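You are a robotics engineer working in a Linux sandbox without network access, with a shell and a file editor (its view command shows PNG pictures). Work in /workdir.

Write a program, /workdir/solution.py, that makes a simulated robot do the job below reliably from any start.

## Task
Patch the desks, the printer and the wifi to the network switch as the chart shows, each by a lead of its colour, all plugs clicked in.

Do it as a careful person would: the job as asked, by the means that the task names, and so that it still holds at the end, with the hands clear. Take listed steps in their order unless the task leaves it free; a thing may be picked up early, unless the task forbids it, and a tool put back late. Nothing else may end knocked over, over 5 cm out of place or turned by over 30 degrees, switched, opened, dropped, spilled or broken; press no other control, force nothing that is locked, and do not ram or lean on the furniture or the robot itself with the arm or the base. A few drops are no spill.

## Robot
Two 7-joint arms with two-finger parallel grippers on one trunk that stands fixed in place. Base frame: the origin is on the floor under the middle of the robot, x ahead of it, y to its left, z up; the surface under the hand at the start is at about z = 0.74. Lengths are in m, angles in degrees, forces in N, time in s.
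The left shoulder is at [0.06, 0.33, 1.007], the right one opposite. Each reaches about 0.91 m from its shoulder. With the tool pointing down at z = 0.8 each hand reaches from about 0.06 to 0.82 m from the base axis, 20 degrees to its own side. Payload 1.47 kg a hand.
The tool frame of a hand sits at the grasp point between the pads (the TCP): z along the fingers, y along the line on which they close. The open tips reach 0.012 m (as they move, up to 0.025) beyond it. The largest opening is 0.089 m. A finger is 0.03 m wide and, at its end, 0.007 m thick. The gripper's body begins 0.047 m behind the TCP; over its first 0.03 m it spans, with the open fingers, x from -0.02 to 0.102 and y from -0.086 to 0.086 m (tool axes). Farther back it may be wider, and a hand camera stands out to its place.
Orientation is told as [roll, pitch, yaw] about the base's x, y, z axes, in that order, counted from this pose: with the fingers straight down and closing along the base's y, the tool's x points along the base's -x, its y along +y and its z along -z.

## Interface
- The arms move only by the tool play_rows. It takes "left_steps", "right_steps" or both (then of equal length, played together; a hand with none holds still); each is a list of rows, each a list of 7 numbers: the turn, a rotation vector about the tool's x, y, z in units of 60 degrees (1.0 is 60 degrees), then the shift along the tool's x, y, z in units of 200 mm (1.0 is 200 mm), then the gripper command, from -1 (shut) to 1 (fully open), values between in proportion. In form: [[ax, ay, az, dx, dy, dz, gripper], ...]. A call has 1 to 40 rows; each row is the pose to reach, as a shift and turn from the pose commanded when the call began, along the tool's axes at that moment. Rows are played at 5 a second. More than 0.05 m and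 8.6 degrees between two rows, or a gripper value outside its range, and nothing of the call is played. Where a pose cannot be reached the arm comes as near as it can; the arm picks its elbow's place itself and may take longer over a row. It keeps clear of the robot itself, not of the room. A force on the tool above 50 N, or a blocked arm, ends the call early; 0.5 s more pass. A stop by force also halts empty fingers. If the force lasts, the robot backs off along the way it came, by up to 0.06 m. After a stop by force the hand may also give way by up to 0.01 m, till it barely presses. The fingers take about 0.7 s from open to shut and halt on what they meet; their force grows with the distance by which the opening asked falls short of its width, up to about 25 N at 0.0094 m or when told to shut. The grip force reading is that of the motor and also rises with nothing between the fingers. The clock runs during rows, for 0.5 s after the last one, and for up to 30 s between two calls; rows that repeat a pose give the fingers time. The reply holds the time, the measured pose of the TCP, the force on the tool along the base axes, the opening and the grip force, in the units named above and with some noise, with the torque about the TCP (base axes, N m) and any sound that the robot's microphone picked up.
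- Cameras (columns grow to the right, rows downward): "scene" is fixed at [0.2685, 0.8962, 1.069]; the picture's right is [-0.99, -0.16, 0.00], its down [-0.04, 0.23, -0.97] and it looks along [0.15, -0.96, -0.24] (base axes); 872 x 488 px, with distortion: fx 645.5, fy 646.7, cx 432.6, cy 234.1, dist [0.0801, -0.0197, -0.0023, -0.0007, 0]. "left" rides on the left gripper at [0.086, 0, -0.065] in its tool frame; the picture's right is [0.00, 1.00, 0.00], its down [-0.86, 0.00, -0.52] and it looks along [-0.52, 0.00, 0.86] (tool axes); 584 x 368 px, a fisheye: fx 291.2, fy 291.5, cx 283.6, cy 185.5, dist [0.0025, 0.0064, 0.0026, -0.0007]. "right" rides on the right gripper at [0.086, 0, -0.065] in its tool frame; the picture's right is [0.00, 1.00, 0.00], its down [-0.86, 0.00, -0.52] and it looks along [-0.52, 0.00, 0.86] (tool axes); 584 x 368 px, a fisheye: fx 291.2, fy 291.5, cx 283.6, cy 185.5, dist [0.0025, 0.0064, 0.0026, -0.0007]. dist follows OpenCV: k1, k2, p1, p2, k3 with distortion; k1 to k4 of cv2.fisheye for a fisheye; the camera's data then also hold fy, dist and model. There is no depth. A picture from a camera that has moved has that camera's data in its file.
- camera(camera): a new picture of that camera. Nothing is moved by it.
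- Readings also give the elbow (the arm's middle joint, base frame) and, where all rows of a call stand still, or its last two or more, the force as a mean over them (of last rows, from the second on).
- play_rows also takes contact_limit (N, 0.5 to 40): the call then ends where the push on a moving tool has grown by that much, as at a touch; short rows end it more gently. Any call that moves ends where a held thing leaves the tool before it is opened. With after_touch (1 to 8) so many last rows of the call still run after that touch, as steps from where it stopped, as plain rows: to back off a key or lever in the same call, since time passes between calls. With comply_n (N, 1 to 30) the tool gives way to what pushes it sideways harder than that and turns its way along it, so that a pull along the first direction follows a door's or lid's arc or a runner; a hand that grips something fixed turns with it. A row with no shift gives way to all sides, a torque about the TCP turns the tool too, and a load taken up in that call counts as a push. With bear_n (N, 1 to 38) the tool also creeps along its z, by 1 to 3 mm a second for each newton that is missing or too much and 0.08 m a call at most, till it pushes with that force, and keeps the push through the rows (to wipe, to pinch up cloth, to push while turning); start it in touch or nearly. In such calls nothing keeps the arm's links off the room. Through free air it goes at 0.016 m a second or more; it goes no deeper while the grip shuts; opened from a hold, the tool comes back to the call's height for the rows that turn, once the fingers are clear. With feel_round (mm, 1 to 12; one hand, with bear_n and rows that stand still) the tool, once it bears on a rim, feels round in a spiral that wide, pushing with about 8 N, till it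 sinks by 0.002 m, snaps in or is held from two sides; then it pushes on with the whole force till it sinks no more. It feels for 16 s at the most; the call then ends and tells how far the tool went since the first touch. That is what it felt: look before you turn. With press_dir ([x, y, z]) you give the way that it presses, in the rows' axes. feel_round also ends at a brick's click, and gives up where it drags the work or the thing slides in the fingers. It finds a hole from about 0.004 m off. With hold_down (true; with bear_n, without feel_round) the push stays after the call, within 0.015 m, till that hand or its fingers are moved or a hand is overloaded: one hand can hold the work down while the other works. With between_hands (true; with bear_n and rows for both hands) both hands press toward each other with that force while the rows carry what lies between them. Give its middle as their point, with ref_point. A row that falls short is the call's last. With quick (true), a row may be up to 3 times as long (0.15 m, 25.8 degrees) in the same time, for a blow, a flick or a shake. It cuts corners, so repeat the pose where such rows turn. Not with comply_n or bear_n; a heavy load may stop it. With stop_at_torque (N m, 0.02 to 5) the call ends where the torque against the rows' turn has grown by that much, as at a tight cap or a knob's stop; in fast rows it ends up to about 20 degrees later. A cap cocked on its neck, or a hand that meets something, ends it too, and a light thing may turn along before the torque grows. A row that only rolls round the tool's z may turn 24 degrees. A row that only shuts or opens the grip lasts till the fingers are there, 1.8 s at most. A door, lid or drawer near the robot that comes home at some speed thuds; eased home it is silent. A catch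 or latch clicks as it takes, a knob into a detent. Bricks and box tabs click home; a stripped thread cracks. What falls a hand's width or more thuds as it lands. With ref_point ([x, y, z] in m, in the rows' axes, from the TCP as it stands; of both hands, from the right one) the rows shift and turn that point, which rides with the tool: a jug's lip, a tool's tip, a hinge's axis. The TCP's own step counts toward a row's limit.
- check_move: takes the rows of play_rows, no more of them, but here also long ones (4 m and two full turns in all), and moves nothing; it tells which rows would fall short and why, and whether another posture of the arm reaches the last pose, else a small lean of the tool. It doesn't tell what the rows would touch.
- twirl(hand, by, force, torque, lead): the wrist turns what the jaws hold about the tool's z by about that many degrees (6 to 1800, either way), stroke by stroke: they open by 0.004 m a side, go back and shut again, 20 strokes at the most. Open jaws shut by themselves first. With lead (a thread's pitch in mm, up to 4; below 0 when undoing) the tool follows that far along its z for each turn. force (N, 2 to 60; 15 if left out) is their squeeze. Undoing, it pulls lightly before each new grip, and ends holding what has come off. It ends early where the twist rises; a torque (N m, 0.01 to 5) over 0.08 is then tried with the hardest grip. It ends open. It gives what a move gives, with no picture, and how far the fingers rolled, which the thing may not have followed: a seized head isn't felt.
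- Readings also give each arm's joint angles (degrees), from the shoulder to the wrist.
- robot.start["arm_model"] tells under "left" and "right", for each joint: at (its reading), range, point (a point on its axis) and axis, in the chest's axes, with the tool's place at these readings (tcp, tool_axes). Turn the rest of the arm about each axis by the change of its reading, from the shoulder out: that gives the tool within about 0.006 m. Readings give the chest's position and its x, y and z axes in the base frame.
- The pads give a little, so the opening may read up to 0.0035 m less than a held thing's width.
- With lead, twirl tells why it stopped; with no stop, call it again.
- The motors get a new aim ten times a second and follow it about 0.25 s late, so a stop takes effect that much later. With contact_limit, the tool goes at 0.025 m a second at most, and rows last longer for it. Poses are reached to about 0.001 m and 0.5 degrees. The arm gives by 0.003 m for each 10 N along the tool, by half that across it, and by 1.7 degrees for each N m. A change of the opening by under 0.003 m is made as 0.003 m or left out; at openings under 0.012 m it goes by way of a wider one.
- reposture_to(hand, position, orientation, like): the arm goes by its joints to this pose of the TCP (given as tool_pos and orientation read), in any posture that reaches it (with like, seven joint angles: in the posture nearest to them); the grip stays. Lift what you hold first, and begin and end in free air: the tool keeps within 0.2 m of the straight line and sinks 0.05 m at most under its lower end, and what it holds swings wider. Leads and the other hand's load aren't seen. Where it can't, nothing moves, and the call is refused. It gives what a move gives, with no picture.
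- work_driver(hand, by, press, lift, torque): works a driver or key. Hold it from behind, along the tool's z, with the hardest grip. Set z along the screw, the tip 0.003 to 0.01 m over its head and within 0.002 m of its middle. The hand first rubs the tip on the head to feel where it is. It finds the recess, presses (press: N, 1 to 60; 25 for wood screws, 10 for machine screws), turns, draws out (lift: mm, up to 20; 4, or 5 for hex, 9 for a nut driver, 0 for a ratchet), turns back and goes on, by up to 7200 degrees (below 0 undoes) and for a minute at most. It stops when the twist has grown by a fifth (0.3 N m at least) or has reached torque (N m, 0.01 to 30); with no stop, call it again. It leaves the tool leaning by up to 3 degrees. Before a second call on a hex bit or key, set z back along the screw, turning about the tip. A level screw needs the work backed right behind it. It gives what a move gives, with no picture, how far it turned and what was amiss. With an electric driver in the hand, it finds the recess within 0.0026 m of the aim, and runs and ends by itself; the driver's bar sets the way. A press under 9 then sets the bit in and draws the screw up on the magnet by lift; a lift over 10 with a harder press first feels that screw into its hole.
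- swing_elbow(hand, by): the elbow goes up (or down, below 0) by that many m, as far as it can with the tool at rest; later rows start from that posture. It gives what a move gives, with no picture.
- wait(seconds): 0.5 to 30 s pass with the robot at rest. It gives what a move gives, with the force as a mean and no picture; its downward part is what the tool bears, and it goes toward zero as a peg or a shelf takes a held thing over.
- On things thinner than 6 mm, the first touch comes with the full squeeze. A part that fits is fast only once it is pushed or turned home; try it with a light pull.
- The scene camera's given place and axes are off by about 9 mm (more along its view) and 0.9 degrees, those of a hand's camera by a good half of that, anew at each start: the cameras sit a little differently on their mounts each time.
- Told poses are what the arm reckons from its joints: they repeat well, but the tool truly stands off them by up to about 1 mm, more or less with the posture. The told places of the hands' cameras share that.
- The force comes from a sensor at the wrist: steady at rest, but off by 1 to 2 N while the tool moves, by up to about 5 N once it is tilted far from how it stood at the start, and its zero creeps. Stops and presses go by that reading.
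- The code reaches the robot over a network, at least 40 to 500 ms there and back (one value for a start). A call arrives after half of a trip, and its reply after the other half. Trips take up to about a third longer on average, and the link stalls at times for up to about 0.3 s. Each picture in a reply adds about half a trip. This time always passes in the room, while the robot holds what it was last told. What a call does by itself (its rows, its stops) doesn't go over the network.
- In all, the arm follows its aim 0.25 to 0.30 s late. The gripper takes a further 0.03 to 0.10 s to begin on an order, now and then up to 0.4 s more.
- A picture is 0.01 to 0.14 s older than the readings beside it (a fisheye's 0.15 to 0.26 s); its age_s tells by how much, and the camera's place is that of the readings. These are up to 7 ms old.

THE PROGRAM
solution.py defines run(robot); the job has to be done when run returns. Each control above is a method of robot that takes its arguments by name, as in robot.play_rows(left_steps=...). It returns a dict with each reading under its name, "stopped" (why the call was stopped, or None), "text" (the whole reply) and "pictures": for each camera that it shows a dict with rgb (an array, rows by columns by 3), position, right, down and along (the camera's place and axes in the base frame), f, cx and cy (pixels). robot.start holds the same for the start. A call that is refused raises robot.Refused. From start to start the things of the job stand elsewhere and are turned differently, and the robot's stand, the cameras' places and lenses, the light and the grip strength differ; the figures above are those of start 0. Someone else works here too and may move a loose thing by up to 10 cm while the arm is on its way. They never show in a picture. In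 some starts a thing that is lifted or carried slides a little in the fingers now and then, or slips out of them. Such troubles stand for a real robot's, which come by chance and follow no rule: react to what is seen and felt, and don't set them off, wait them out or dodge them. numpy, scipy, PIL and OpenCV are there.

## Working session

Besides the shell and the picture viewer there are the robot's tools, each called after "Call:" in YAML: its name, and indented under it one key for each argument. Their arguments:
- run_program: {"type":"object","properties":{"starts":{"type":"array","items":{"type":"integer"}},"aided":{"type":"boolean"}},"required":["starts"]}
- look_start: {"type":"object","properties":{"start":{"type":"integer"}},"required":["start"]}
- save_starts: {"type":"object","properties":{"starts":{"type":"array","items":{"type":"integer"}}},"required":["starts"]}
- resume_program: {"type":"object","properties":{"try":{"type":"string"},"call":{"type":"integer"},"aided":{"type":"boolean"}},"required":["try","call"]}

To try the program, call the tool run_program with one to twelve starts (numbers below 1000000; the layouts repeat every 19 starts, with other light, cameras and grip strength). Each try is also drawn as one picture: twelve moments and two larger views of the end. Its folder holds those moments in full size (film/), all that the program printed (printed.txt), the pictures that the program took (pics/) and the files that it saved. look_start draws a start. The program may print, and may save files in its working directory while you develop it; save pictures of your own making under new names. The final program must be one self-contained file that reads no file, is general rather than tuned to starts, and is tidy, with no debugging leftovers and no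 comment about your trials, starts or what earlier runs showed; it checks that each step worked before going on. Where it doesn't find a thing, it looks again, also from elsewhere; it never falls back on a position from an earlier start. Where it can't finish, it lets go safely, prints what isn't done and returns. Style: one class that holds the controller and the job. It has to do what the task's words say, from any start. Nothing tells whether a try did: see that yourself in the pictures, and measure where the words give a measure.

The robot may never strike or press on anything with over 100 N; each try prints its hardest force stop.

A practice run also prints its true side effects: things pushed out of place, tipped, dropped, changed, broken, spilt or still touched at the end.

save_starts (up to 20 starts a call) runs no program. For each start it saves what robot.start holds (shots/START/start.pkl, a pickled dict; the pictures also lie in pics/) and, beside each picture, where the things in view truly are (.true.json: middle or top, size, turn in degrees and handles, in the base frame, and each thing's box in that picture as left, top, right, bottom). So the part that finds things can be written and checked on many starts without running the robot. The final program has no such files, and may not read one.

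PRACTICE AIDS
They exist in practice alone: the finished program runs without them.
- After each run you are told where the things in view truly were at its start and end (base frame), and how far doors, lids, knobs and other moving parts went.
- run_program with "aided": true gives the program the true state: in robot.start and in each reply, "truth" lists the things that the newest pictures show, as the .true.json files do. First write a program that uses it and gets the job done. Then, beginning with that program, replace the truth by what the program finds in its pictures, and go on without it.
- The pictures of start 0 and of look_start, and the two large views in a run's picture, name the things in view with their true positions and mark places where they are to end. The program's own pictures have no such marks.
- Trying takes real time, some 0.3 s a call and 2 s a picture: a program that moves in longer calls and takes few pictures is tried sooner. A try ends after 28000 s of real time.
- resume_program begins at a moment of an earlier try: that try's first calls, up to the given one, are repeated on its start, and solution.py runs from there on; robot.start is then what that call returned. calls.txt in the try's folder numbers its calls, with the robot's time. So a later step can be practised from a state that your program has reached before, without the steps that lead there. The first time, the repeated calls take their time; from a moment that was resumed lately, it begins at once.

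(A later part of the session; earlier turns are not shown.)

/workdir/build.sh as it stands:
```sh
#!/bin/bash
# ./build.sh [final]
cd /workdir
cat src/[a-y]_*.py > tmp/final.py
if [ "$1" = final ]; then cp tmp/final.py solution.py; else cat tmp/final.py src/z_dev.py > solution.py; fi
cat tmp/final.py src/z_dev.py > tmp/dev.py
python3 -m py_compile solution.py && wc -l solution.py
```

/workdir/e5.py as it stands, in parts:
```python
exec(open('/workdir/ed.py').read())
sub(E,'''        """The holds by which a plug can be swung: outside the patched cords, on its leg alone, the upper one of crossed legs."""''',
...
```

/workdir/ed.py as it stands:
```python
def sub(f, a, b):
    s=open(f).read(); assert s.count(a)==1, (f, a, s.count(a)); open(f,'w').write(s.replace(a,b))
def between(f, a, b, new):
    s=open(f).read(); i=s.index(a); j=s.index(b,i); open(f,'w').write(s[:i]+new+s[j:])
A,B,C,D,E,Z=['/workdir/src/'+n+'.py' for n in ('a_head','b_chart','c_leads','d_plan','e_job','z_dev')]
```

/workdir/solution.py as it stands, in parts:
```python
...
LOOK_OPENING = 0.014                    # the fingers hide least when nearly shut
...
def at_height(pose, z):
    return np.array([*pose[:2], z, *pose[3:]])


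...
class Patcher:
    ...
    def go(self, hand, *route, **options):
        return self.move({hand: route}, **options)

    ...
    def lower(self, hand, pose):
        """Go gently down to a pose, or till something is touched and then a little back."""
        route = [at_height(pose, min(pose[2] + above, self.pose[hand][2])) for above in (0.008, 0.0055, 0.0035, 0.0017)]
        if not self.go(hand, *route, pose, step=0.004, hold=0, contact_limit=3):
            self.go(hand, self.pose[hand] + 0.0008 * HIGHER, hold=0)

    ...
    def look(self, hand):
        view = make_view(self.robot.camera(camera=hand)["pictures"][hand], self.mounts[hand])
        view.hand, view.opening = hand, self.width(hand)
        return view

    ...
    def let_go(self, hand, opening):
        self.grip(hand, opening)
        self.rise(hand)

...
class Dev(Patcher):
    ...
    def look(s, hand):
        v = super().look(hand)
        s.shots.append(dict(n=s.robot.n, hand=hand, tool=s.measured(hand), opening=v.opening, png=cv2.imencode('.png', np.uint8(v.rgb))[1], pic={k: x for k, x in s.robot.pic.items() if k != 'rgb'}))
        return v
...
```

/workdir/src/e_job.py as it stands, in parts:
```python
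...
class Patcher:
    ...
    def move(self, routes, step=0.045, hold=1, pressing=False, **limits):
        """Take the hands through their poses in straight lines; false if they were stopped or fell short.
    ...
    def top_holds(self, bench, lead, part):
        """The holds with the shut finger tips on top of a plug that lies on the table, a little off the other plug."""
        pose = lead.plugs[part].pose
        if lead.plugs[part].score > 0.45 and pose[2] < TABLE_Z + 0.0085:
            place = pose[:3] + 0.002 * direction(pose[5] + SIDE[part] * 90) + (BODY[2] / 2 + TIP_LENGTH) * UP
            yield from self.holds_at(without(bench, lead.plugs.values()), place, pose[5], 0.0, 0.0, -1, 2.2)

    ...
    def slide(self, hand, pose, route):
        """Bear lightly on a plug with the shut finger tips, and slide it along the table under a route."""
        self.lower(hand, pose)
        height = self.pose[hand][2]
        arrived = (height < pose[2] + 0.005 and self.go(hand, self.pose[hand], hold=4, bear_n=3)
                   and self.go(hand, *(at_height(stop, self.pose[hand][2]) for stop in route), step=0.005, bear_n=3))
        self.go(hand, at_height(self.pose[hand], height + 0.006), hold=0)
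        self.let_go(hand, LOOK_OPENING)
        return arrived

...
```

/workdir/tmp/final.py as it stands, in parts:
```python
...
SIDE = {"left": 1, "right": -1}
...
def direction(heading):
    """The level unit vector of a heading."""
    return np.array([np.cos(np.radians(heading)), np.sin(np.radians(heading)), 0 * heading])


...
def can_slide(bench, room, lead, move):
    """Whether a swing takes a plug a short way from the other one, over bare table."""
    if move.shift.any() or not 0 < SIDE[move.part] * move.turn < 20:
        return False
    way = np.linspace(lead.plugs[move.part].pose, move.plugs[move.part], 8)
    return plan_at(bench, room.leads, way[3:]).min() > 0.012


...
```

```bash
cd /workdir; ls runs/034_start183; cut -c1-260 runs/034_start183/out.txt | head -60
```

```text
calls.txt
film
film.png
map00.png
map01.png
map02.png
map03.png
mini02.png
out.txt
pics
printed.txt
solution.py
step00.pkl
step01.pkl
step02.pkl
step03.pkl
RESUMED /workdir/tmp/res_033_183_12/step00.pkl
== step 0 call 0 t=1124.0 real=0 cpu=1 seated=10
      #1 t=1124.8 l n=1 cl=None p=[0.3597, 0.4196, 1.0603] o=[0.0, -0.2, 60.0] F=[0.2, -0.9, -0.3] w=0.0136 J=[-12, -33, -4, 131, -2, 81, -134] ez=1.28
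      #1 t=1124.8 r n=1 cl=None p=[0.3605, -0.4204, 1.0595] o=[-0.2, 0.1, -60.0] F=[-0.5, -0.3, -0.2] w=0.014 J=[-9, -32, -6, 131, -3, 81, -134] ez=1.28
      #2 t=1125.9 l n=2 cl=None p=[0.3597, 0.4204, 1.0603] o=[0.0, -0.2, 60.0] F=[0.1, -0.9, -0.5] w=0.0136 J=[-12, -33, -4, 131, -2, 81, -135] ez=1.28
      #2 t=1125.9 r n=2 cl=None p=[0.3603, -0.4194, 1.0605] o=[-0.2, 0.1, -60.0] F=[-0.3, -0.3, 0.1] w=0.014 J=[-9, -32, -6, 131, -3, 82, -133] ez=1.28
      #3 t=1128.5 l n=10 cl=None p=[0.5442, 0.4229, 0.9458] o=[-0.3, 13.4, 20.1] F=[0.6, -1.2, -0.4] w=0.0136 J=[-6, 16, -7, 98, 4, 79, -174] ez=1.27
      #3 t=1128.5 r n=10 cl=None p=[0.5481, -0.3106, 0.948] o=[0.1, 12.8, -8.5] F=[-0.1, -0.2, 0.0] w=0.014 J=[4, 14, -3, 100, 3, 78, -172] ez=1.28
      #6 t=1130.9 l n=6 cl=None p=[0.4401, 0.3131, 0.9748] o=[0.2, -6.2, 7.4] F=[0.2, -0.7, -0.2] w=0.0136 J=[3, -22, 1, 139, -1, 57, -169] ez=1.30
      #6 t=1130.9 r n=6 cl=None p=[0.4406, -0.1999, 0.9741] o=[0.0, -6.1, -0.1] F=[-0.5, -0.7, 0.0] w=0.014 J=[13, -18, 6, 135, 0, 57, -161] ez=1.30
      #9 t=1133.3 l n=6 cl=None p=[0.4772, 0.1793, 0.9392] o=[-0.2, 20.1, -0.4] F=[0.5, -1.2, -0.4] w=0.0136 J=[10, 12, 7, 105, 4, 82, -164] ez=1.28
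      #9 t=1133.3 r n=6 cl=None p=[0.478, -0.0797, 0.9392] o=[0.0, 19.8, 0.0] F=[-0.9, -0.4, -0.3] w=0.014 J=[17, 19, 11, 96, 6, 83, -153] ez=1.27
      #12 t=1135.8 l n=7 cl=None p=[0.2875, 0.1799, 0.9562] o=[0.1, 6.0, 0.2] F=[0.2, -0.8, -0.3] w=0.0136 J=[15, -36, 13, 149, 11, 72, -158] ez=1.27
      #12 t=1135.8 r n=7 cl=None p=[0.2879, -0.0799, 0.9575] o=[-0.2, 6.2, 0.1] F=[-0.4, -0.3, 0.0] w=0.014 J=[25, -22, 18, 139, 12, 68, -144] ez=1.30
      #15 t=1138.4 l n=7 cl=None p=[0.3288, 0.3835, 0.9516] o=[0.0, 10.0, 18.3] F=[0.3, -1.1, -0.3] w=0.0136 J=[-2, -30, -8, 146, -3, 74, -170] ez=1.29
      #15 t=1138.4 r n=7 cl=None p=[0.332, -0.26, 0.9506] o=[0.2, 9.9, 0.0] F=[-0.6, -0.5, 0.4] w=0.014 J=[13, -29, -1, 145, 2, 73, -168] ez=1.29
  seated fill [1.0, 1.0, 1.0, 1.0, 1.0, 1.0, 0.76, 1.0, 1.0, 1.0]
  under y0.35/b:7u64,15u21,61u31,71u57
  lead blue cost=-3.24 pickup=None job=False sure=True l:[0.5437 0.3713 0.7461 0.0 1.9 38.7]/0.79 r:[0.5685 0.3405 0.7466 0.0 4.6 36.3]/0.77
  lead red cost=-3.00 pickup=None job=False sure=True l:[0.3561 -0.0422 0.7464 0.0 3.1 28.8]/0.71 r:[0.3470 -0.0623 0.7460 0.0 -2.0 22.3]/0.68
  lead yellow cost=6.76 pickup=None job=False sure=True l:[0.5194 0.2793 0.7469 0.0 6.0 -22.2]/0.59 r:[0.5037 0.2426 0.7468 0.0 -3.8 -24.0]/0.69
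  < advance True
  DRAG SLIDEr red {hold={hand=right pose=[0.3477 -0.0642 0.7765 0.0 0.0 22.3] opening=0.0000 core=0.0000 index=-1 cost=2.2679} route=([0.3477 -0.0642 0.8265 0.0 0.0 22.3], [0.3532 -0.0899 0.8265 0.0 0.0 14.8], [0.3552 -0.1161 0.8265 0.0 0.0 7.3]) cost=2.9254} 
      #18 t=1147.7 l n=6 cl=None p=[0.3603, 0.4201, 1.06] o=[-0.3, 0.0, 59.6] F=[0.1, -0.5, -0.5] w=0.0136 J=[-13, -33, -3, 131, -1, 81, -136] ez=1.28
      #18 t=1147.7 r n=6 cl=None p=[0.347, -0.0637, 0.9002] o=[-0.2, 0.2, 22.2] F=[-1.0, -0.1, -0.1] w=0.0 J=[28, -10, 15, 139, 3, 51, -162] ez=1.30
      #19 t=1149.1 r n=4 cl=None p=[0.3479, -0.0644, 0.8457] o=[0.2, -0.2, 22.2] F=[-0.6, -0.1, -0.3] w=0.0 J=[27, -4, 15, 143, 2, 40, -161] ez=1.30
      #20 t=1153.8 r n=20 cl=3 p=[0.3479, -0.0649, 0.7766] o=[0.2, -0.1, 22.7] F=[-0.4, -0.2, 0.2] w=0.0 J=[27, 7, 15, 146, -4, 27, -157] ez=1.29
      #21 t=1155.4 r n=5 cl=None p=[0.3481, -0.0647, 0.7765] o=[0.1, -0.1, 22.7] F=[-1.0, -0.9, 2.8] w=0.0 J=[27, 7, 15, 145, -4, 27, -157] ez=1.29
      #22 t=1158.9 r n=14 cl=None p=[0.3549, -0.1159, 0.7673] o=[-0.1, 0.2, 7.0] F=[-0.4, -0.1, 0.1] w=0.0 J=[24, 5, 11, 151, -2, 25, -149] ez=1.29
      #23 t=1159.7 r n=1 cl=None p=[0.3545, -0.1162, 0.7827] o=[-0.1, 0.2, 7.1] F=[-0.7, -0.4, 0.0] w=0.0 J=[24, 2, 12, 151, -1, 28, -150] ez=1.30
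      #24 t=1160.8 r n=1 cl=None p=[0.3547, -0.1161, 0.7827] o=[-0.1, 0.1, 7.1] F=[-0.5, -0.4, 0.1] w=0.014 J=[24, 2, 12, 151, -1, 28, -150] ez=1.30
      #25 t=1164.3 r n=4 cl=4 p=[0.3551, -0.1162, 0.8558] o=[-0.1, 0.1, 7.1] F=[-0.3, -0.1, 0.2] w=0.014 J=[24, -10, 12, 148, 3, 42, -153] ez=1.30
== step 1 call 25 t=1164.3 real=70 cpu=9 seated=10
      #26 t=1165.2 l n=1 cl=None p=[0.3601, 0.4198, 1.0597] o=[-0.3, 0.0, 59.5] F=[0.1, -1.3, -0.1] w=0.0136 J=[-13, -33, -3, 131, -1, 81, -136] ez=1.28
      #26 t=1165.2 r n=1 cl=None p=[0.3546, -0.116, 0.8991] o=[-0.1, 0.0, 7.1] F=[-1.0, 0.0, -0.2] w=0.014 J=[25, -15, 11, 144, 4, 51, -154] ez=1.30
      #27 t=1167.8 l n=10 cl=None p=[0.3601, 0.4198, 1.0593] o=[0.1, 0.1, 60.0] F=[0.1, -1.0, -0.1] w=0.0136 J=[-13, -32, -3, 131, -1, 81, -135] ez=1.28
      #27 t=1167.8 r n=10 cl=None p=[0.3606, -0.4198, 1.061] o=[-0.3, -0.1, -60.1] F=[-0.5, 0.0, 0.0] w=0.014 J=[-4, -33, -9, 131, -5, 82, -131] ez=1.28
      #28 t=1170.5 l n=10 cl=None p=[0.5437, 0.4244, 0.9472] o=[0.1, 13.0, 20.2] F=[0.4, -1.5, -0.6] w=0.0136 J=[-7, 16, -6, 99, 3, 79, -173] ez=1.28
      #28 t=1170.5 r n=10 cl=None p=[0.5478, -0.3088, 0.9468] o=[0.3, 13.1, -8.2] F=[-0.6, -0.2, 0.2] w=0.014 J=[8, 15, -8, 100, 4, 78, -173] ez=1.28
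      #31 t=1172.8 l n=6 cl=None p=[0.4407, 0.3127, 0.9746] o=[0.1, -5.8, 7.7] F=[0.0, -1.1, -0.4] w=0.0136 J=[1, -22, 2, 139, 0, 57, -169] ez=1.30
      #31 t=1172.8 r n=6 cl=None p=[0.4411, -0.1995, 0.9748] o=[-0.3, -6.2, -0.2] F=[-0.7, -0.4, 0.2] w=0.014 J=[18, -17, 2, 135, -2, 57, -159] ez=1.30
      #34 t=1175.1 l n=6 cl=None p=[0.4775, 0.1788, 0.9401] o=[0.0, 19.7, -0.2] F=[0.6, -1.5, 0.0] w=0.0136 J=[9, 12, 9, 105, 4, 82, -164] ez=1.28
      #34 t=1175.1 r n=6 cl=None p=[0.4778, -0.0799, 0.9398] o=[0.2, 20.1, 0.1] F=[-0.4, -0.4, -0.2] w=0.014 J=[22, 19, 6, 96, 7, 83, -155] ez=1.27
      #37 t=1177.7 l n=7 cl=None p=[0.2875, 0.181, 0.9566] o=[-0.1, 6.1, -0.1] F=[0.2, -1.4, 0.0] w=0.0136 J=[14, -36, 15, 149, 12, 73, -159] ez=1.27
      #37 t=1177.7 r n=7 cl=None p=[0.2874, -0.0805, 0.9561] o=[-0.2, 5.9, 0.0] F=[-0.5, -0.4, -0.2] w=0.014 J=[29, -22, 14, 139, 10, 67, -142] ez=1.30
      #40 t=1180.2 l n=7 cl=None p=[0.3288, 0.3827, 0.9513] o=[0.0, 10.0, 18.4] F=[0.3, -1.4, -0.2] w=0.0136 J=[-4, -30, -7, 146, -2, 74, -171] ez=1.29
      #40 t=1180.2 r n=7 cl=None p=[0.3325, -0.2599, 0.9509] o=[0.2, 10.0, 0.2] F=[-0.4, 0.1, 0.0] w=0.014 J=[19, -29, -6, 145, 0, 73, -166] ez=1.29
  seated fill [1.0, 0.98, 1.0, 1.0, 1.0, 1.0, 0.85, 1.0, 1.0, 1.0]
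  under y0.36/b:7u65,15u21,61u30,71u56
  lead blue cost=-3.24 pickup=None job=False sure=True l:[0.5433 0.3713 0.7460 0.0 1.8 39.7]/0.79 r:[0.5681 0.3405 0.7464 0.0 3.6 36.3]/0.79
  lead red cost=-2.30 pickup=None job=False sure=True l:[0.3563 -0.0418 0.7458 0.0 -0.5 28.4]/0.75 r:[0.3510 -0.0710 0.7461 0.0 -2.4 17.7]/0.75
  lead yellow cost=6.76 pickup=None job=False sure=True l:[0.5192 0.2794 0.7471 0.0 6.6 -22.6]/0.59 r:[0.5033 0.2426 0.7468 0.0 -3.3 -23.6]/0.70
  < advance True
  DRAG swingl red {hold={hand=left pose=[0.3093 -0.0643 0.7641 0.0 0.0 28.4] opening=0.0140 core=0.0080 index=5 cost=1.1608} route=([0.3093 -0.0643 0.8141 0.0 0.0 28.4], [0.2912 -0.0291 0.8141 0.0 0.0 41.9], [0.2654 0.0008 0.8141 0.0 0.0 55.4]) cost=1.9813} PR
      #43 t=1190.8 l n=11 cl=None p=[0.3078, -0.0634, 0.9002] o=[0.0, -0.1, 28.4] F=[0.0, -1.4, -0.1] w=0.0136 J=[16, 5, 43, 124, -4, 52, -90] ez=1.30
      #43 t=1190.8 r n=11 cl=None p=[0.3597, -0.4195, 1.0595] o=[-0.2, 0.1, -59.9] F=[-0.5, -0.3, -0.2] w=0.014 J=[-4, -33, -10, 131, -5, 82, -131] ez=1.28
      #44 t=1193.0 l n=4 cl=None p=[0.309, -0.0652, 0.8448] o=[0.1, -0.1, 28.4] F=[0.0, -1.1, 0.2] w=0.0136 J=[18, 12, 41, 127, -12, 44, -85] ez=1.29
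  > take left [0.3093 -0.0643 0.7641 0.0 0.0 28.4] 
      #45 t=1197.7 l n=20 cl=3 p=[0.3096, -0.0645, 0.7696] o=[0.2, 0.3, 28.3] F=[0.0, -1.3, -0.1] w=0.0136 J=[22, 23, 35, 128, -23, 34, -78] ez=1.26
      #46 t=1199.2 l n=3 cl=3 p=[0.3094, -0.0645, 0.7653] o=[0.2, 0.3, 28.3] F=[0.1, -1.0, 0.3] w=0.0136 J=[23, 24, 34, 128, -24, 34, -77] ez=1.26 stopped in row 3 (left hand): the force on the tool changed by as much as was asked; the commanded pose now lies 
```

```bash
cd /workdir && python3 -c "
import cv2,glob,numpy as np
ims=[cv2.resize(cv2.imread(f),None,fx=0.6,fy=0.6,interpolation=cv2.INTER_AREA) for f in sorted(glob.glob('runs/034_start183/map*.png'))]
cv2.imwrite('tmp/a.png',np.vstack([np.hstack(ims[:2]),np.hstack(ims[2:4])]))"
```

```text
(no output)
```

View /workdir/tmp/a.png

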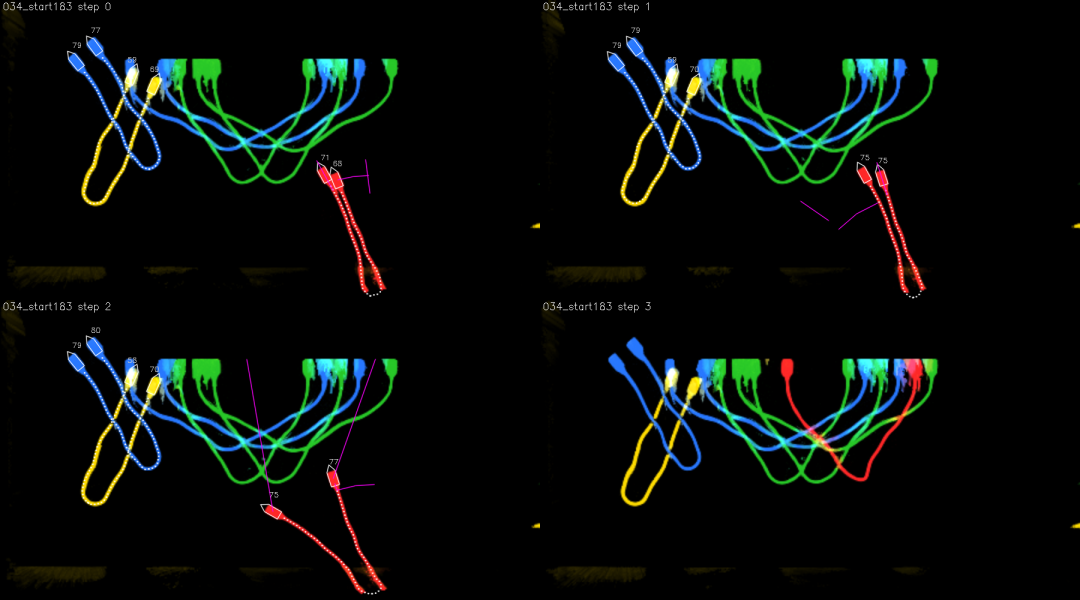

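```bash
cd /workdir && ./build.sh && cat >> solution.py <<'EOF'
def _slide(self, hand, pose, route):
    self.lower(hand, pose)
    height = self.pose[hand][2]
    self.go(hand, self.pose[hand], hold=6, bear_n=6)
    self.look(hand)
    for stop in np.linspace(route[0], route[-1], 7)[1:]:
        self.go(hand, at_height(stop, self.pose[hand][2]), step=0.003, bear_n=6)
        self.look(hand)
    self.go(hand, at_height(self.pose[hand], height + 0.006), hold=0)
    self.let_go(hand, LOOK_OPENING)
    return True
Dev.slide = _slide
EOF
echo "/workdir/tmp/res_033_183_12 1" > resume.txt
```

```text
2018 solution.py
```

Call:
resume_program:
  try: "033_start183"
  call: 671

```text
start 183: the program ran to its end; ended at 1188 s after 54 calls; force stops 0; side effects: net red lead8 is still touched; picture: runs/035_start183/film.png
truly, at the start (base frame, m): blue patch lead middle [0.334, 0.085, 0.743]; blue plug middle [0.457, 0.114, 0.746], turned -85.0 degrees; blue plug middle [0.46, 0.075, 0.746], turned -86.0 degrees; blue patch lead middle [0.366, -0.17, 0.744]; blue plug middle [0.49, -0.145, 0.746], turned -84.0 degrees; blue plug middle [0.493, -0.183, 0.746], turned -89.0 degrees; blue patch lead middle [0.454, 0.291, 0.746]; blue plug middle [0.546, 0.374, 0.746], turned -50.0 degrees; blue plug middle [0.571, 0.343, 0.746], turned -50.0 degrees; green patch lead middle [0.346, -0.072, 0.746]; green plug middle [0.466, -0.044, 0.75], turned 108.0 degrees; green plug middle [0.471, -0.073, 0.746], turned 88.0 degrees; green patch lead middle [0.337, 0.173, 0.743]; green plug middle [0.463, 0.194, 0.746], turned -89.0 degrees; green plug middle [0.463, 0.154, 0.746], turned -90.0 degrees; green patch lead middle [0.362, -0.231, 0.743]
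truly, at the end (base frame, m): blue patch lead middle [0.45, 0.119, 0.764]; blue plug middle [0.538, 0.282, 0.78], turned -88.0 degrees; blue plug middle [0.538, -0.042, 0.78], turned -91.0 degrees; blue patch lead middle [0.449, 0.062, 0.76]; blue plug middle [0.538, 0.227, 0.779], turned -88.0 degrees; blue plug middle [0.538, -0.098, 0.78], turned -91.0 degrees; blue patch lead middle [0.454, 0.291, 0.746]; blue plug middle [0.546, 0.374, 0.746], turned -50.0 degrees; blue plug middle [0.571, 0.343, 0.746], turned -50.0 degrees; green patch lead middle [0.424, 0.093, 0.763]; green plug middle [0.538, 0.199, 0.78], turned -90.0 degrees; green plug middle [0.537, -0.014, 0.78], turned -91.0 degrees; green patch lead middle [0.449, 0.009, 0.763]; green plug middle [0.538, 0.171, 0.78], turned -88.0 degrees; green plug middle [0.538, -0.154, 0.78], turned -92.0 degrees; green patch lead middle [0.425, 0.036, 0.762]
END steps=1 seated=10 t=1187.8 real=124 cpu=10
```

```bash
cd /workdir && grep -A22 DRAG runs/035_start183/out.txt | cut -c1-150; ls runs/035_start183/pics | grep png; python3 -c "
import cv2,glob,numpy as np
fs=sorted(glob.glob('runs/035_start183/pics/*.png'))
fs=[f for f in fs if not '/000' in f][10:17]
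ims=[cv2.resize(cv2.imread(f)[170:368,170:400],None,fx=1.8,fy=1.8) for f in fs]
m=cv2.imread('runs/035_start183/map01.png')
ims.append(cv2.resize(m[200:500,400:750],ims[0].shape[1::-1]))
cv2.imwrite('tmp/a.png',np.vstack([np.hstack(ims[:4]),np.hstack(ims[4:8])]))"
```

```text
  DRAG SLIDEr red {hold={hand=right pose=[0.3480 -0.0642 0.7765 0.0 0.0 22.4] opening=0.0000 core=0.0000 index=-1 cost=2.2679} route=([0.3480 -0.0642 
      #18 t=1147.3 l n=6 cl=None p=[0.3605, 0.4204, 1.06] o=[-0.1, 0.2, 59.8] F=[0.3, -0.9, -0.4] w=0.0136 J=[-13, -32, -3, 131, -1, 81, -136] ez=1.28
      #18 t=1147.3 r n=6 cl=None p=[0.3483, -0.0628, 0.8993] o=[0.0, 0.5, 22.3] F=[-0.7, -0.5, -0.4] w=0.0 J=[28, -10, 15, 139, 3, 51, -162] ez=1.30
      #19 t=1148.7 r n=4 cl=None p=[0.3485, -0.0652, 0.8463] o=[0.0, -0.2, 22.2] F=[-0.9, -0.4, 0.6] w=0.0 J=[27, -4, 15, 143, 2, 40, -161] ez=1.30
      #20 t=1153.3 r n=20 cl=3 p=[0.3477, -0.0647, 0.7764] o=[0.0, -0.2, 22.2] F=[-0.7, -0.1, 0.4] w=0.0 J=[27, 7, 15, 146, -4, 27, -156] ez=1.29
      #21 t=1155.4 r n=7 cl=None p=[0.3479, -0.0645, 0.7762] o=[0.0, -0.1, 22.2] F=[-2.2, -1.6, 5.5] w=0.0 J=[27, 7, 15, 145, -4, 27, -156] ez=1.29
      #23 t=1157.0 r n=4 cl=None p=[0.3504, -0.0708, 0.7761] o=[0.2, 0.0, 20.3] F=[-1.2, 2.3, 5.1] w=0.0 J=[27, 7, 15, 146, -4, 27, -156] ez=1.29
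      #25 t=1159.0 r n=5 cl=None p=[0.3513, -0.0811, 0.7762] o=[-0.2, -0.3, 17.4] F=[-0.9, 2.3, 6.9] w=0.0 J=[26, 6, 14, 147, -4, 27, -154] ez=1.29
      #27 t=1160.8 r n=5 cl=None p=[0.3518, -0.0905, 0.7762] o=[0.0, 0.1, 15.0] F=[-1.4, 3.4, 7.6] w=0.0 J=[26, 5, 13, 148, -3, 27, -154] ez=1.29
      #29 t=1162.6 r n=5 cl=None p=[0.3534, -0.1, 0.7762] o=[0.0, 0.0, 12.1] F=[-0.8, 2.3, 5.4] w=0.0 J=[25, 4, 13, 149, -2, 26, -152] ez=1.29
      #31 t=1164.3 r n=4 cl=None p=[0.3549, -0.11, 0.7763] o=[-0.1, 0.2, 9.9] F=[-2.1, 0.1, 7.1] w=0.0 J=[24, 4, 12, 150, -2, 26, -152] ez=1.30
      #33 t=1165.9 r n=4 cl=None p=[0.3554, -0.1181, 0.7733] o=[-0.1, -0.1, 7.2] F=[-0.3, -0.3, 0.5] w=0.0 J=[24, 4, 12, 151, -2, 25, -150] ez=1.30
      #35 t=1167.0 r n=1 cl=None p=[0.3552, -0.1182, 0.7823] o=[0.0, -0.1, 7.1] F=[-0.5, -1.1, 0.3] w=0.0 J=[24, 2, 12, 151, -1, 27, -151] ez=1.30
      #36 t=1168.0 r n=1 cl=None p=[0.3554, -0.118, 0.7826] o=[0.0, -0.1, 7.1] F=[-0.3, -0.5, 0.1] w=0.014 J=[24, 2, 12, 151, -1, 27, -151] ez=1.30
      #37 t=1171.6 r n=4 cl=4 p=[0.3556, -0.118, 0.855] o=[0.0, -0.2, 7.1] F=[-0.8, 0.0, -0.2] w=0.014 J=[24, -10, 12, 148, 3, 42, -154] ez=1.30
== step 1 call 37 t=1171.6 real=92 cpu=8 seated=10
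      #38 t=1172.7 l n=2 cl=None p=[0.3606, 0.4204, 1.0599] o=[-0.1, 0.2, 59.7] F=[0.2, -0.9, -0.4] w=0.0136 J=[-13, -32, -3, 131, -1, 81, -136] ez=1.
      #38 t=1172.7 r n=2 cl=None p=[0.3558, -0.1173, 0.8998] o=[0.0, -0.2, 7.1] F=[-0.3, -0.5, -0.2] w=0.014 J=[25, -16, 11, 144, 4, 51, -154] ez=1.30
      #39 t=1175.3 l n=10 cl=None p=[0.3601, 0.4198, 1.0596] o=[0.2, -0.1, 60.2] F=[0.0, -1.1, -0.2] w=0.0136 J=[-13, -32, -2, 131, -2, 81, -135] ez=1
      #39 t=1175.3 r n=10 cl=None p=[0.3612, -0.421, 1.0612] o=[-0.4, 0.1, -59.9] F=[-0.3, 0.2, 0.0] w=0.014 J=[-4, -32, -9, 130, -5, 82, -132] ez=1.2
      #40 t=1178.1 l n=10 cl=None p=[0.5438, 0.4229, 0.9476] o=[-0.2, 12.9, 19.9] F=[0.4, -1.3, -0.4] w=0.0136 J=[-7, 16, -6, 99, 4, 79, -174] ez=1.28
      #40 t=1178.1 r n=10 cl=None p=[0.5477, -0.3091, 0.9473] o=[0.1, 12.9, -8.6] F=[-0.6, -0.3, 0.1] w=0.014 J=[8, 15, -7, 100, 4, 78, -172] ez=1.28
      #43 t=1180.4 l n=6 cl=None p=[0.4404, 0.3122, 0.9744] o=[0.3, -6.0, 7.4] F=[-0.1, -1.3, -0.5] w=0.0136 J=[1, -22, 2, 139, -1, 57, -169] ez=1.30
732_left.png
733_right.png
735_left.png
736_right.png
738_left.png
739_right.png
741_left.png
742_right.png
744_left.png
745_right.png
750_right.png
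752_right.png
754_right.png
756_right.png
758_right.png
760_right.png
762_right.png
769_left.png
770_right.png
773_left.png
774_right.png
776_left.png
777_right.png
779_left.png
780_right.png
782_left.png
783_right.png
```

View /workdir/tmp/a.png

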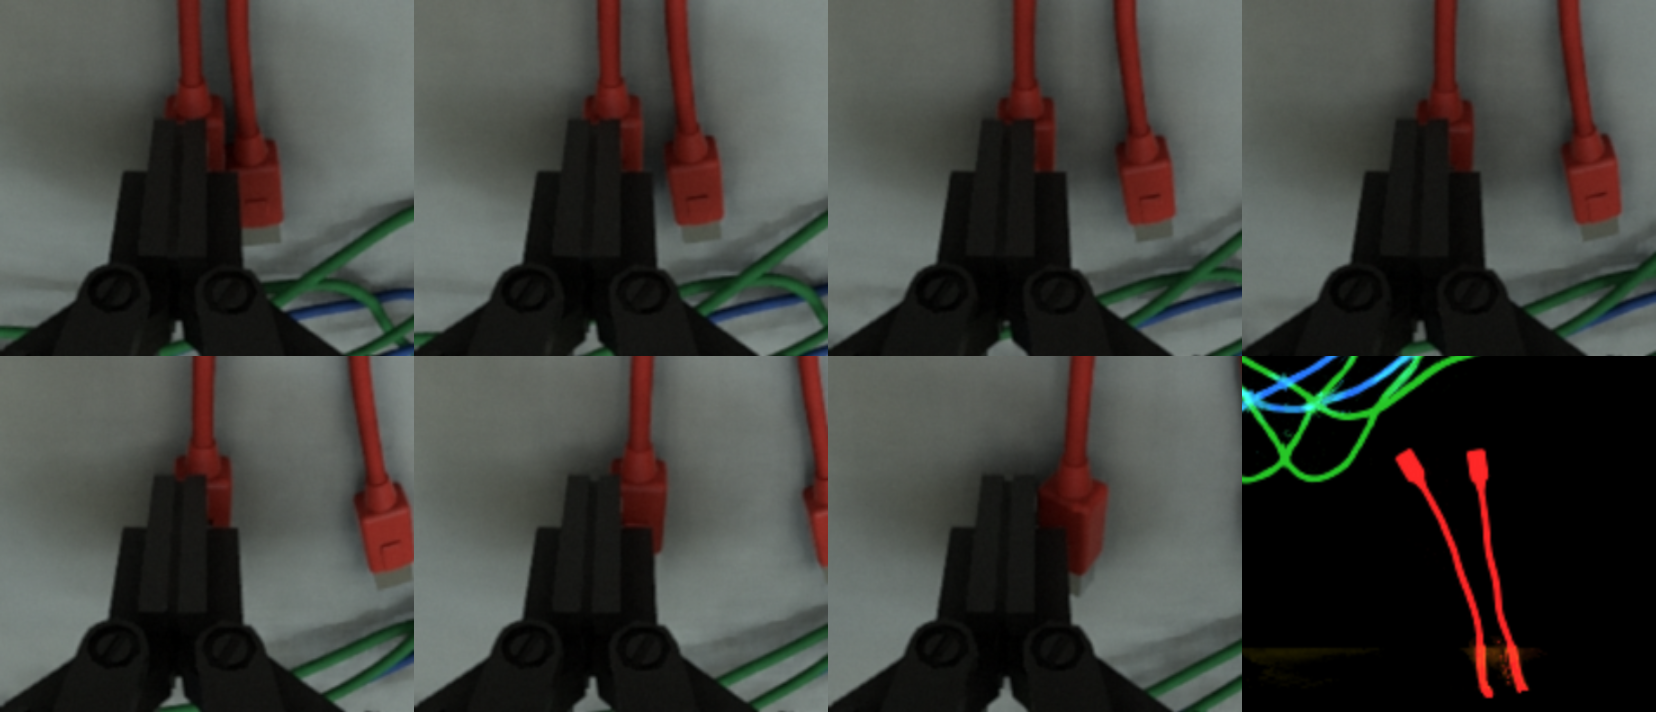

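```bash
cd /workdir && cat > tmp/e.py <<'EOF'
exec(open('/workdir/ed.py').read())
sub(E, "self.go(hand, self.pose[hand], hold=4, bear_n=3)", "self.go(hand, self.pose[hand], hold=6, bear_n=6)")
sub(E, "step=0.005, bear_n=3))", "step=0.003, bear_n=6))")
sub(E, "place = pose[:3] + 0.002 * direction(pose[5] + SIDE[part] * 90)", "place = pose[:3] + 0.001 * direction(pose[5] + SIDE[part] * 90)")
sub(D, "not 0 < SIDE[move.part] * move.turn < 20", "not 0 < SIDE[move.part] * move.turn < 13")
EOF
python3 tmp/e.py && ./build.sh && cat tmp/steps.txt | wc -w && cat t30.py && (timeout 560 python3 t30.py 6 0.35 $(cat tmp/steps.txt) | grep -E "###|under|lead |PATCH|DRAG|Error" > tmp/after2.txt; diff <(grep -E "###|PATCH|DRAG|Error" tmp/after.txt | cut -c1-110) <(grep -E "###|PATCH|DRAG|Error" tmp/after2.txt | cut -c1-110) -U1)
```

```text
2018 solution.py
9
exec(open('/workdir/rp.py').read())
# t30.py cols scale run:step ... : plan offline, with the full zone drawn
ims=[]
for a in sys.argv[3:]:
    r,k=a.split(':')
    try: p,V=load(r,int(k))
    except Exception as e: print(a,e); continue
    t=time.time(); print('###',a)
    p.flush=lambda:None; p.moves=p.moves or eval(os.environ.get('MOVES','[]'))
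    B=p.map_from(V[:10]); p.bench=B
    Patcher.patch_lead=lambda *a:None; Patcher.drag=lambda *a:None; p.unplug=lambda b,j:print('UNPLUG')
    p.advance(B); print('time',round(time.time()-t,1))
    im=draw(B,p.plugs,p.marks,title=a)
    z=cv2.resize(zone_plan(B,[p.arc(j) for j in p.jobs]),None,fx=2,fy=2)[::-1,::-1]
    im=np.maximum(im,(z*45)[...,None].astype(np.uint8))
    ims.append(cv2.resize(im,None,fx=float(sys.argv[2]),fy=float(sys.argv[2]),interpolation=cv2.INTER_AREA))
tile(ims,int(sys.argv[1]))
```

```bash
cd /workdir && cat > t56.py <<'EOF'
import glob,re,numpy as np
out=[]
for f in sorted(glob.glob('runs/03[0-2]_start*/out.txt')+glob.glob('runs/02[89]_start*/out.txt')):
    r=f.split('/')[1].replace('start','')
    for st in open(f).read().split('== step ')[1:]:
        k=int(st.split()[0])
        m=re.search(r'DRAG (\w+) (\w+) .*?index=(-?\d+) cost=([-\d.]+)\}.*cost=([-\d.]+)\}',st)
        if m and float(m.group(4))>2.0: out.append(f'{r}:{k}'); print(r,k,m.groups(), re.findall(r'< take ([\d.]+)',st))
open('tmp/steps2.txt','w').write(' '.join(out))
EOF
python3 t56.py
```

```text
028_84 9 ('swingl', 'green', '-1', '2.0198', '3.0492') ['0.0143']
028_89 11 ('draw', 'yellow', '35', '2.2239', '6.1684') ['0.0044']
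028_91 24 ('swingr', 'blue', '-1', '3.5390', '5.5946') ['0.0152']
028_91 25 ('swingl', 'blue', '-1', '14.0360', '15.9876') ['0.0152']
028_91 26 ('swingl', 'blue', '7', '2.6033', '12.7355') ['0.0048']
028_93 9 ('draw', 'green', '49', '2.4069', '11.7597') ['0.0045']
028_93 10 ('draw', 'green', '45', '2.0857', '11.1493') ['0.0045']
028_93 11 ('draw', 'green', '45', '2.3022', '11.0721') ['0.0045']
028_93 12 ('draw', 'green', '35', '2.4451', '12.1917') ['0.0040']
028_93 16 ('draw', 'green', '39', '2.3618', '7.1303') ['0.0045']
028_93 17 ('draw', 'green', '35', '2.3212', '7.0656') ['0.0045']
028_93 18 ('draw', 'green', '43', '2.5681', '7.2889') ['0.0045']
028_93 19 ('draw', 'green', '43', '2.6907', '7.3621') ['0.0045']
028_93 20 ('draw', 'green', '39', '3.1763', '7.8494') ['0.0045']
028_93 21 ('draw', 'green', '35', '3.8035', '8.4767') ['0.0045']
028_93 22 ('draw', 'green', '39', '3.9171', '8.6379') ['0.0045']
028_93 23 ('draw', 'green', '39', '4.3091', '9.0426') ['0.0040']
028_93 24 ('draw', 'green', '35', '4.4421', '9.1154') ['0.0045']
028_93 25 ('draw', 'green', '37', '4.8701', '9.5912') ['0.0000']
028_93 26 ('draw', 'green', '43', '5.0376', '9.7592') ['0.0045']
029_93 0 ('swingl', 'green', '-1', '3.6502', '10.7697') ['0.0120']
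030_101 0 ('unweaver', 'green', '13', '2.2175', '-9.3004') ['0.0045']
030_105 18 ('draw', 'blue', '19', '3.9033', '8.1057') ['0.0040']
030_105 23 ('swingl', 'blue', '-1', '2.8783', '6.1383') ['0.0043']
030_105 25 ('swingl', 'blue', '13', '6.6170', '12.8740') ['0.0043']
030_105 29 ('swingr', 'blue', '11', '8.7611', '18.8147') ['0.0071']
030_105 32 ('swingr', 'blue', '3', '2.6462', '13.9776') ['0.0043']
030_110 4 ('draw', 'blue', '-12', '2.5383', '11.8261') ['0.0044']
030_110 12 ('swingr', 'blue', '5', '3.3801', '5.0494') ['0.0044']
030_112 9 ('swingl', 'blue', '3', '2.0722', '3.3332') ['0.0000']
030_112 10 ('swingl', 'yellow', '11', '2.1320', '3.4803') ['0.0087']
030_112 11 ('swingl', 'yellow', '9', '2.3893', '3.6586') ['0.0000']
030_112 12 ('draw', 'green', '-3', '2.0179', '7.0061') ['0.0044']
030_112 13 ('swingl', 'yellow', '11', '2.9755', '4.3453') ['0.0000']
030_112 14 ('swingl', 'yellow', '11', '3.1815', '4.8270') ['0.0000']
030_112 15 ('swingl', 'blue', '-1', '3.5747', '4.7516') ['0.0145']
030_95 17 ('swingr', 'yellow', '9', '3.9651', '20.6180') ['0.0045']
030_95 19 ('swingl', 'yellow', '9', '2.5128', '13.6227') ['0.0039']
030_97 15 ('swingl', 'green', '11', '2.5338', '5.5919') ['0.0044']
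031_117 10 ('swingr', 'yellow', '17', '2.4999', '4.4764') ['0.0040']
031_118 13 ('swingr', 'blue', '15', '2.2670', '11.3825') ['0.0043']
031_124 15 ('swingr', 'blue', '3', '2.2561', '3.1876') ['0.0045']
031_127 1 ('unweaver', 'green', '9', '2.1374', '-8.4905') ['0.0043']
031_127 30 ('draw', 'green', '19', '2.4893', '28.5807') ['0.0041']
031_127 31 ('draw', 'green', '-16', '16.2079', '43.9499') ['0.0000']
031_127 33 ('draw', 'green', '10', '16.1962', '46.9502') ['0.0000']
031_127 34 ('draw', 'green', '16', '15.3556', '48.5966') ['0.0052']
031_131 2 ('swingr', 'green', '5', '2.1296', '7.7025') ['0.0000']
031_131 7 ('swingr', 'green', '7', '2.5423', '8.1976') ['0.0000']
031_131 8 ('unweaver', 'green', '9', '2.6845', '6.5963') ['0.0043']
031_131 25 ('swingl', 'red', '19', '3.4267', '4.9443') ['0.0000']
031_131 26 ('swingr', 'red', '15', '2.4819', '5.2938') ['0.0043']
032_139 0 ('swingr', 'green', '15', '2.0512', '6.1204') ['0.0044']
032_139 4 ('swingr', 'blue', '19', '5.0734', '8.7025') ['0.0040']
032_146 1 ('unweaver', 'green', '9', '2.0684', '-7.1410') ['0.0045']
032_148 8 ('swingr', 'blue', '5', '2.6554', '4.0562') ['0.0044']
032_148 13 ('swingr', 'red', '13', '4.0959', '5.5643') ['0.0040']
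```

```bash
cd /workdir && timeout 570 python3 t30.py 4 0.45 030_105:23 030_105:25 030_105:29 030_110:12 030_112:10 030_112:15 030_95:17 030_97:15 031_117:10 031_124:15 031_131:2 031_131:25 032_139:0 032_139:4 032_148:8 032_148:13 | grep -E "###|PATCH|DRAG|Error" | sed -E 's/route=.*\) cost/cost/' | cut -c1-190
```

```text
### 030_105:23
  DRAG SLIDEr blue {hold={hand=left pose=[0.4696 -0.1836 0.7775 0.0 0.0 139.7] opening=0.0000 core=0.0000 index=-1 cost=2.3918} cost=13.8727} PRED ([0.5023 -0.1533 0.7470 0.0 -0.4 127.7], [0
### 030_105:25
  DRAG swingl blue {hold={hand=right pose=[0.6016 -0.2690 0.7738 0.0 0.0 -22.2] opening=0.0200 core=0.0080 index=19 cost=3.5247} cost=16.0823} PRED ([0.3907 -0.2160 0.7464 0.0 3.1 161.8], [0
### 030_105:29
  DRAG swingr blue {hold={hand=right pose=[0.5547 -0.2646 0.7716 0.0 0.0 -29.0] opening=0.0140 core=0.0080 index=11 cost=6.7563} cost=20.8852} PRED ([0.4908 -0.1322 0.7486 0.0 -1.2 137.0], [
### 030_110:12
  DRAG swingr blue {hold={hand=left pose=[0.3637 0.4554 0.7724 0.0 0.0 154.1] opening=0.0140 core=0.0080 index=19 cost=3.3339} cost=5.0030} PRED ([0.3018 0.1737 0.7463 0.0 0.6 -91.9], [0.490
### 030_112:10
  DRAG SLIDEl blue {hold={hand=left pose=[0.5692 0.3871 0.7764 0.0 0.0 25.8] opening=0.0000 core=0.0000 index=-1 cost=2.1064} cost=3.1240} PRED ([0.5528 0.4180 0.7459 0.0 0.7 34.8], [0.4849 
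### 030_112:15
  DRAG draw red {hold={hand=left pose=[0.4471 0.0329 0.7636 0.0 0.0 177.3] opening=0.0200 core=0.0080 index=7 cost=0.4112} cost=3.7041} PRED ([0.4732 0.0626 0.7461 0.0 -0.7 15.6], [0.4806 0.
### 030_95:17
  DRAG swingr yellow {hold={hand=left pose=[0.5478 0.4322 0.7867 0.0 0.0 135.0] opening=0.0140 core=0.0080 index=7 cost=1.4999} cost=22.3916} PRED ([0.4152 0.5252 0.7400 0.0 0.0 -153.4], [0.
### 030_97:15
  DRAG swingl green {hold={hand=left pose=[0.4206 -0.2109 0.7701 0.0 0.0 10.8] opening=0.0200 core=0.0080 index=11 cost=2.5393} cost=5.5974} PRED ([0.3498 -0.0081 0.7467 0.0 1.4 64.8], [0.49
### 031_117:10
  DRAG swingr yellow {hold={hand=left pose=[0.3521 0.1530 0.7661 0.0 0.0 56.0] opening=0.0200 core=0.0080 index=17 cost=2.4999} cost=4.4764} PRED ([0.4644 0.0499 0.7471 0.0 3.5 -10.0], [0.42
### 031_124:15
  DRAG swingr blue {hold={hand=left pose=[0.3965 0.2217 0.7649 0.0 0.0 29.2] opening=0.0200 core=0.0080 index=3 cost=2.2561} cost=3.1876} PRED ([0.4470 0.2120 0.7463 0.0 0.6 18.7], [0.3899 0
### 031_131:2
  DRAG swingr green {hold={hand=right pose=[0.4796 0.0522 0.7660 0.0 0.0 -98.0] opening=0.0140 core=0.0080 index=5 cost=2.1296} cost=7.7025} PRED ([0.4376 -0.1136 0.7492 0.0 -4.1 -98.0], [0.
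### 031_131:25
  DRAG swingl red {hold={hand=left pose=[0.4017 0.0138 0.7635 0.0 0.0 11.3] opening=0.0140 core=0.0080 index=19 cost=3.4267} cost=4.9443} PRED ([0.4309 0.1783 0.7484 0.0 -2.2 59.8], [0.5086 
### 032_139:0
  DRAG swingr green {hold={hand=right pose=[0.5016 -0.1808 0.7643 0.0 0.0 -13.1] opening=0.0140 core=0.0080 index=15 cost=2.0512} cost=6.1204} PRED ([0.5610 -0.3069 0.7471 0.0 -6.0 -11.6], [
### 032_139:4
  DRAG swingr blue {hold={hand=right pose=[0.3907 -0.0586 0.7657 0.0 0.0 -34.6] opening=0.0140 core=0.0080 index=19 cost=5.0734} cost=8.7025} PRED ([0.4036 -0.2068 0.7465 0.0 -2.5 -21.6], [0
### 032_148:8
  DRAG swingr blue {hold={hand=left pose=[0.4401 0.4221 0.7693 0.0 0.0 157.3] opening=0.0140 core=0.0080 index=5 cost=2.6554} cost=4.0562} PRED ([0.3443 0.2150 0.7464 0.0 0.4 -82.7], [0.5024
### 032_148:13
  DRAG swingr red {hold={hand=right pose=[0.3760 0.0655 0.7744 0.0 0.0 -105.1] opening=0.0140 core=0.0080 index=13 cost=4.0959} cost=5.5643} PRED ([0.2849 -0.0989 0.7483 0.0 3.4 -118.1], [0.
```

View /workdir/tmp/a.png

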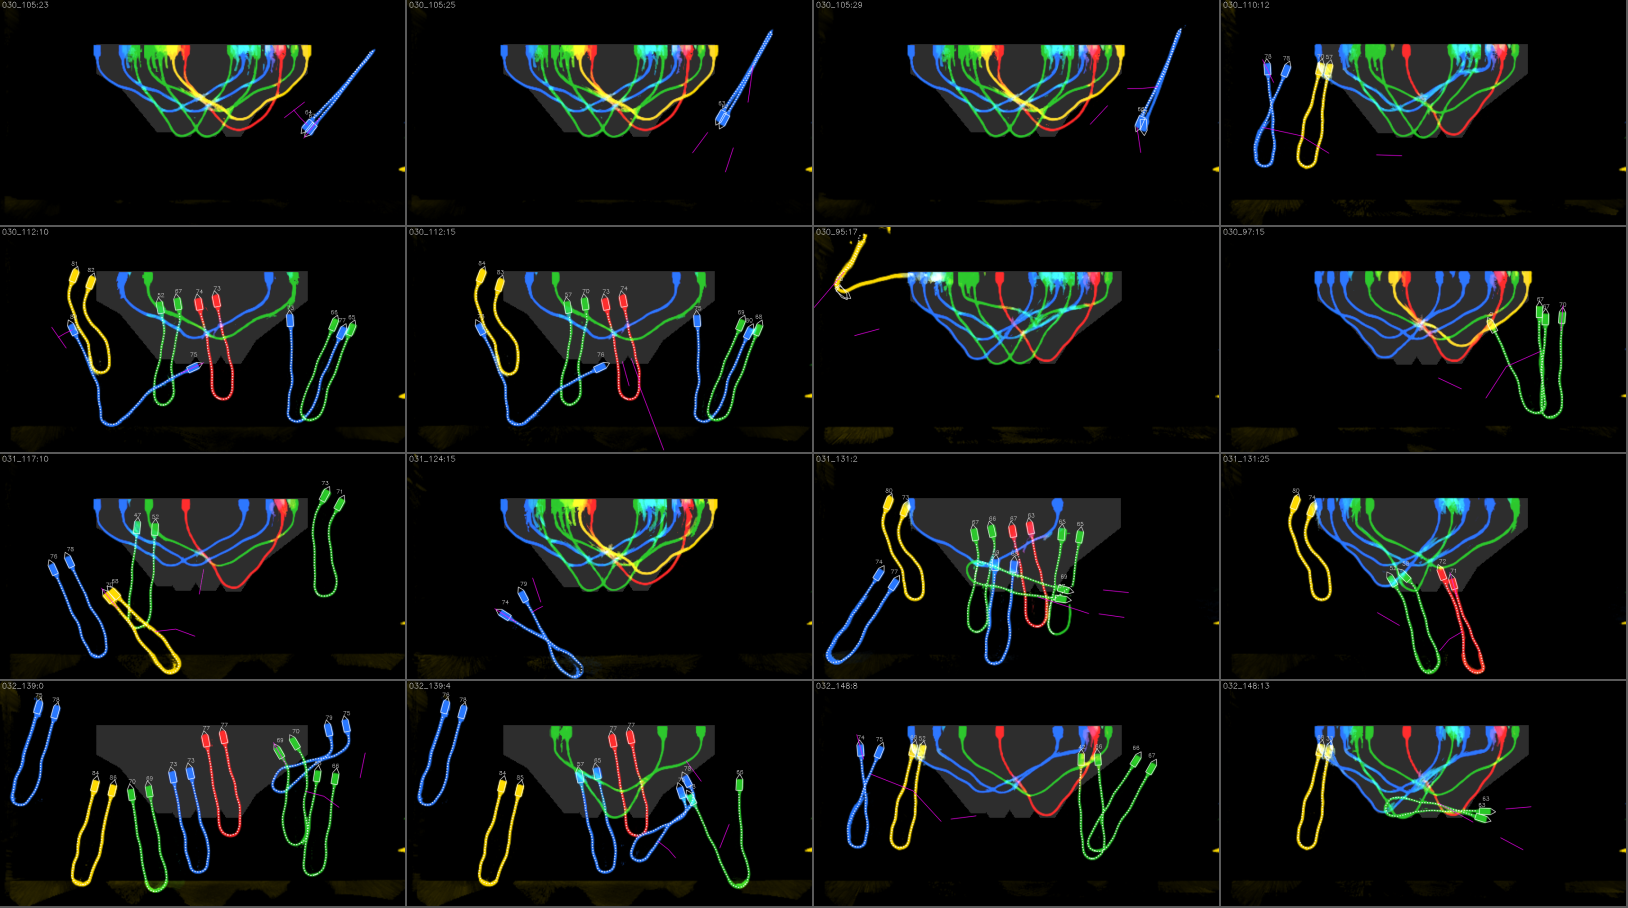

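```bash
cd /workdir && ./build.sh && echo "/workdir/tmp/res_033_183_12 2" > resume.txt; grep "== step 23" runs/030_start105/out.txt; grep "== step 10" runs/030_start112/out.txt
```

```text
2018 solution.py
== step 23 call 1088 t=1838.0 real=2669 cpu=229 seated=14
== step 10 call 393 t=694.3 real=991 cpu=128 seated=4
```

Call:
resume_program:
  try: "033_start183"
  call: 671

```text
start 183: the program ran to its end; ended at 1304 s after 118 calls; force stops 0; side effects: none; picture: runs/036_start183/film.png
truly, at the start (base frame, m): blue patch lead middle [0.334, 0.085, 0.743]; blue plug middle [0.457, 0.114, 0.746], turned -85.0 degrees; blue plug middle [0.46, 0.075, 0.746], turned -86.0 degrees; blue patch lead middle [0.366, -0.17, 0.744]; blue plug middle [0.49, -0.145, 0.746], turned -84.0 degrees; blue plug middle [0.493, -0.183, 0.746], turned -89.0 degrees; blue patch lead middle [0.454, 0.291, 0.746]; blue plug middle [0.546, 0.374, 0.746], turned -50.0 degrees; blue plug middle [0.571, 0.343, 0.746], turned -50.0 degrees; green patch lead middle [0.346, -0.072, 0.746]; green plug middle [0.466, -0.044, 0.75], turned 108.0 degrees; green plug middle [0.471, -0.073, 0.746], turned 88.0 degrees; green patch lead middle [0.337, 0.173, 0.743]; green plug middle [0.463, 0.194, 0.746], turned -89.0 degrees; green plug middle [0.463, 0.154, 0.746], turned -90.0 degrees; green patch lead middle [0.362, -0.231, 0.743]
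truly, at the end (base frame, m): blue patch lead middle [0.45, 0.119, 0.764]; blue plug middle [0.538, 0.282, 0.78], turned -88.0 degrees; blue plug middle [0.538, -0.042, 0.78], turned -91.0 degrees; blue patch lead middle [0.449, 0.062, 0.76]; blue plug middle [0.538, 0.227, 0.78], turned -88.0 degrees; blue plug middle [0.538, -0.098, 0.78], turned -92.0 degrees; blue patch lead middle [0.454, 0.291, 0.746]; blue plug middle [0.546, 0.374, 0.746], turned -50.0 degrees; blue plug middle [0.571, 0.343, 0.746], turned -50.0 degrees; green patch lead middle [0.424, 0.093, 0.763]; green plug middle [0.538, 0.199, 0.78], turned -89.0 degrees; green plug middle [0.537, -0.014, 0.78], turned -91.0 degrees; green patch lead middle [0.449, 0.009, 0.762]; green plug middle [0.538, 0.171, 0.78], turned -88.0 degrees; green plug middle [0.538, -0.154, 0.779], turned -93.0 degrees; green patch lead middle [0.425, 0.036, 0.761]
END steps=2 seated=12 t=1303.4 real=313 cpu=18
```

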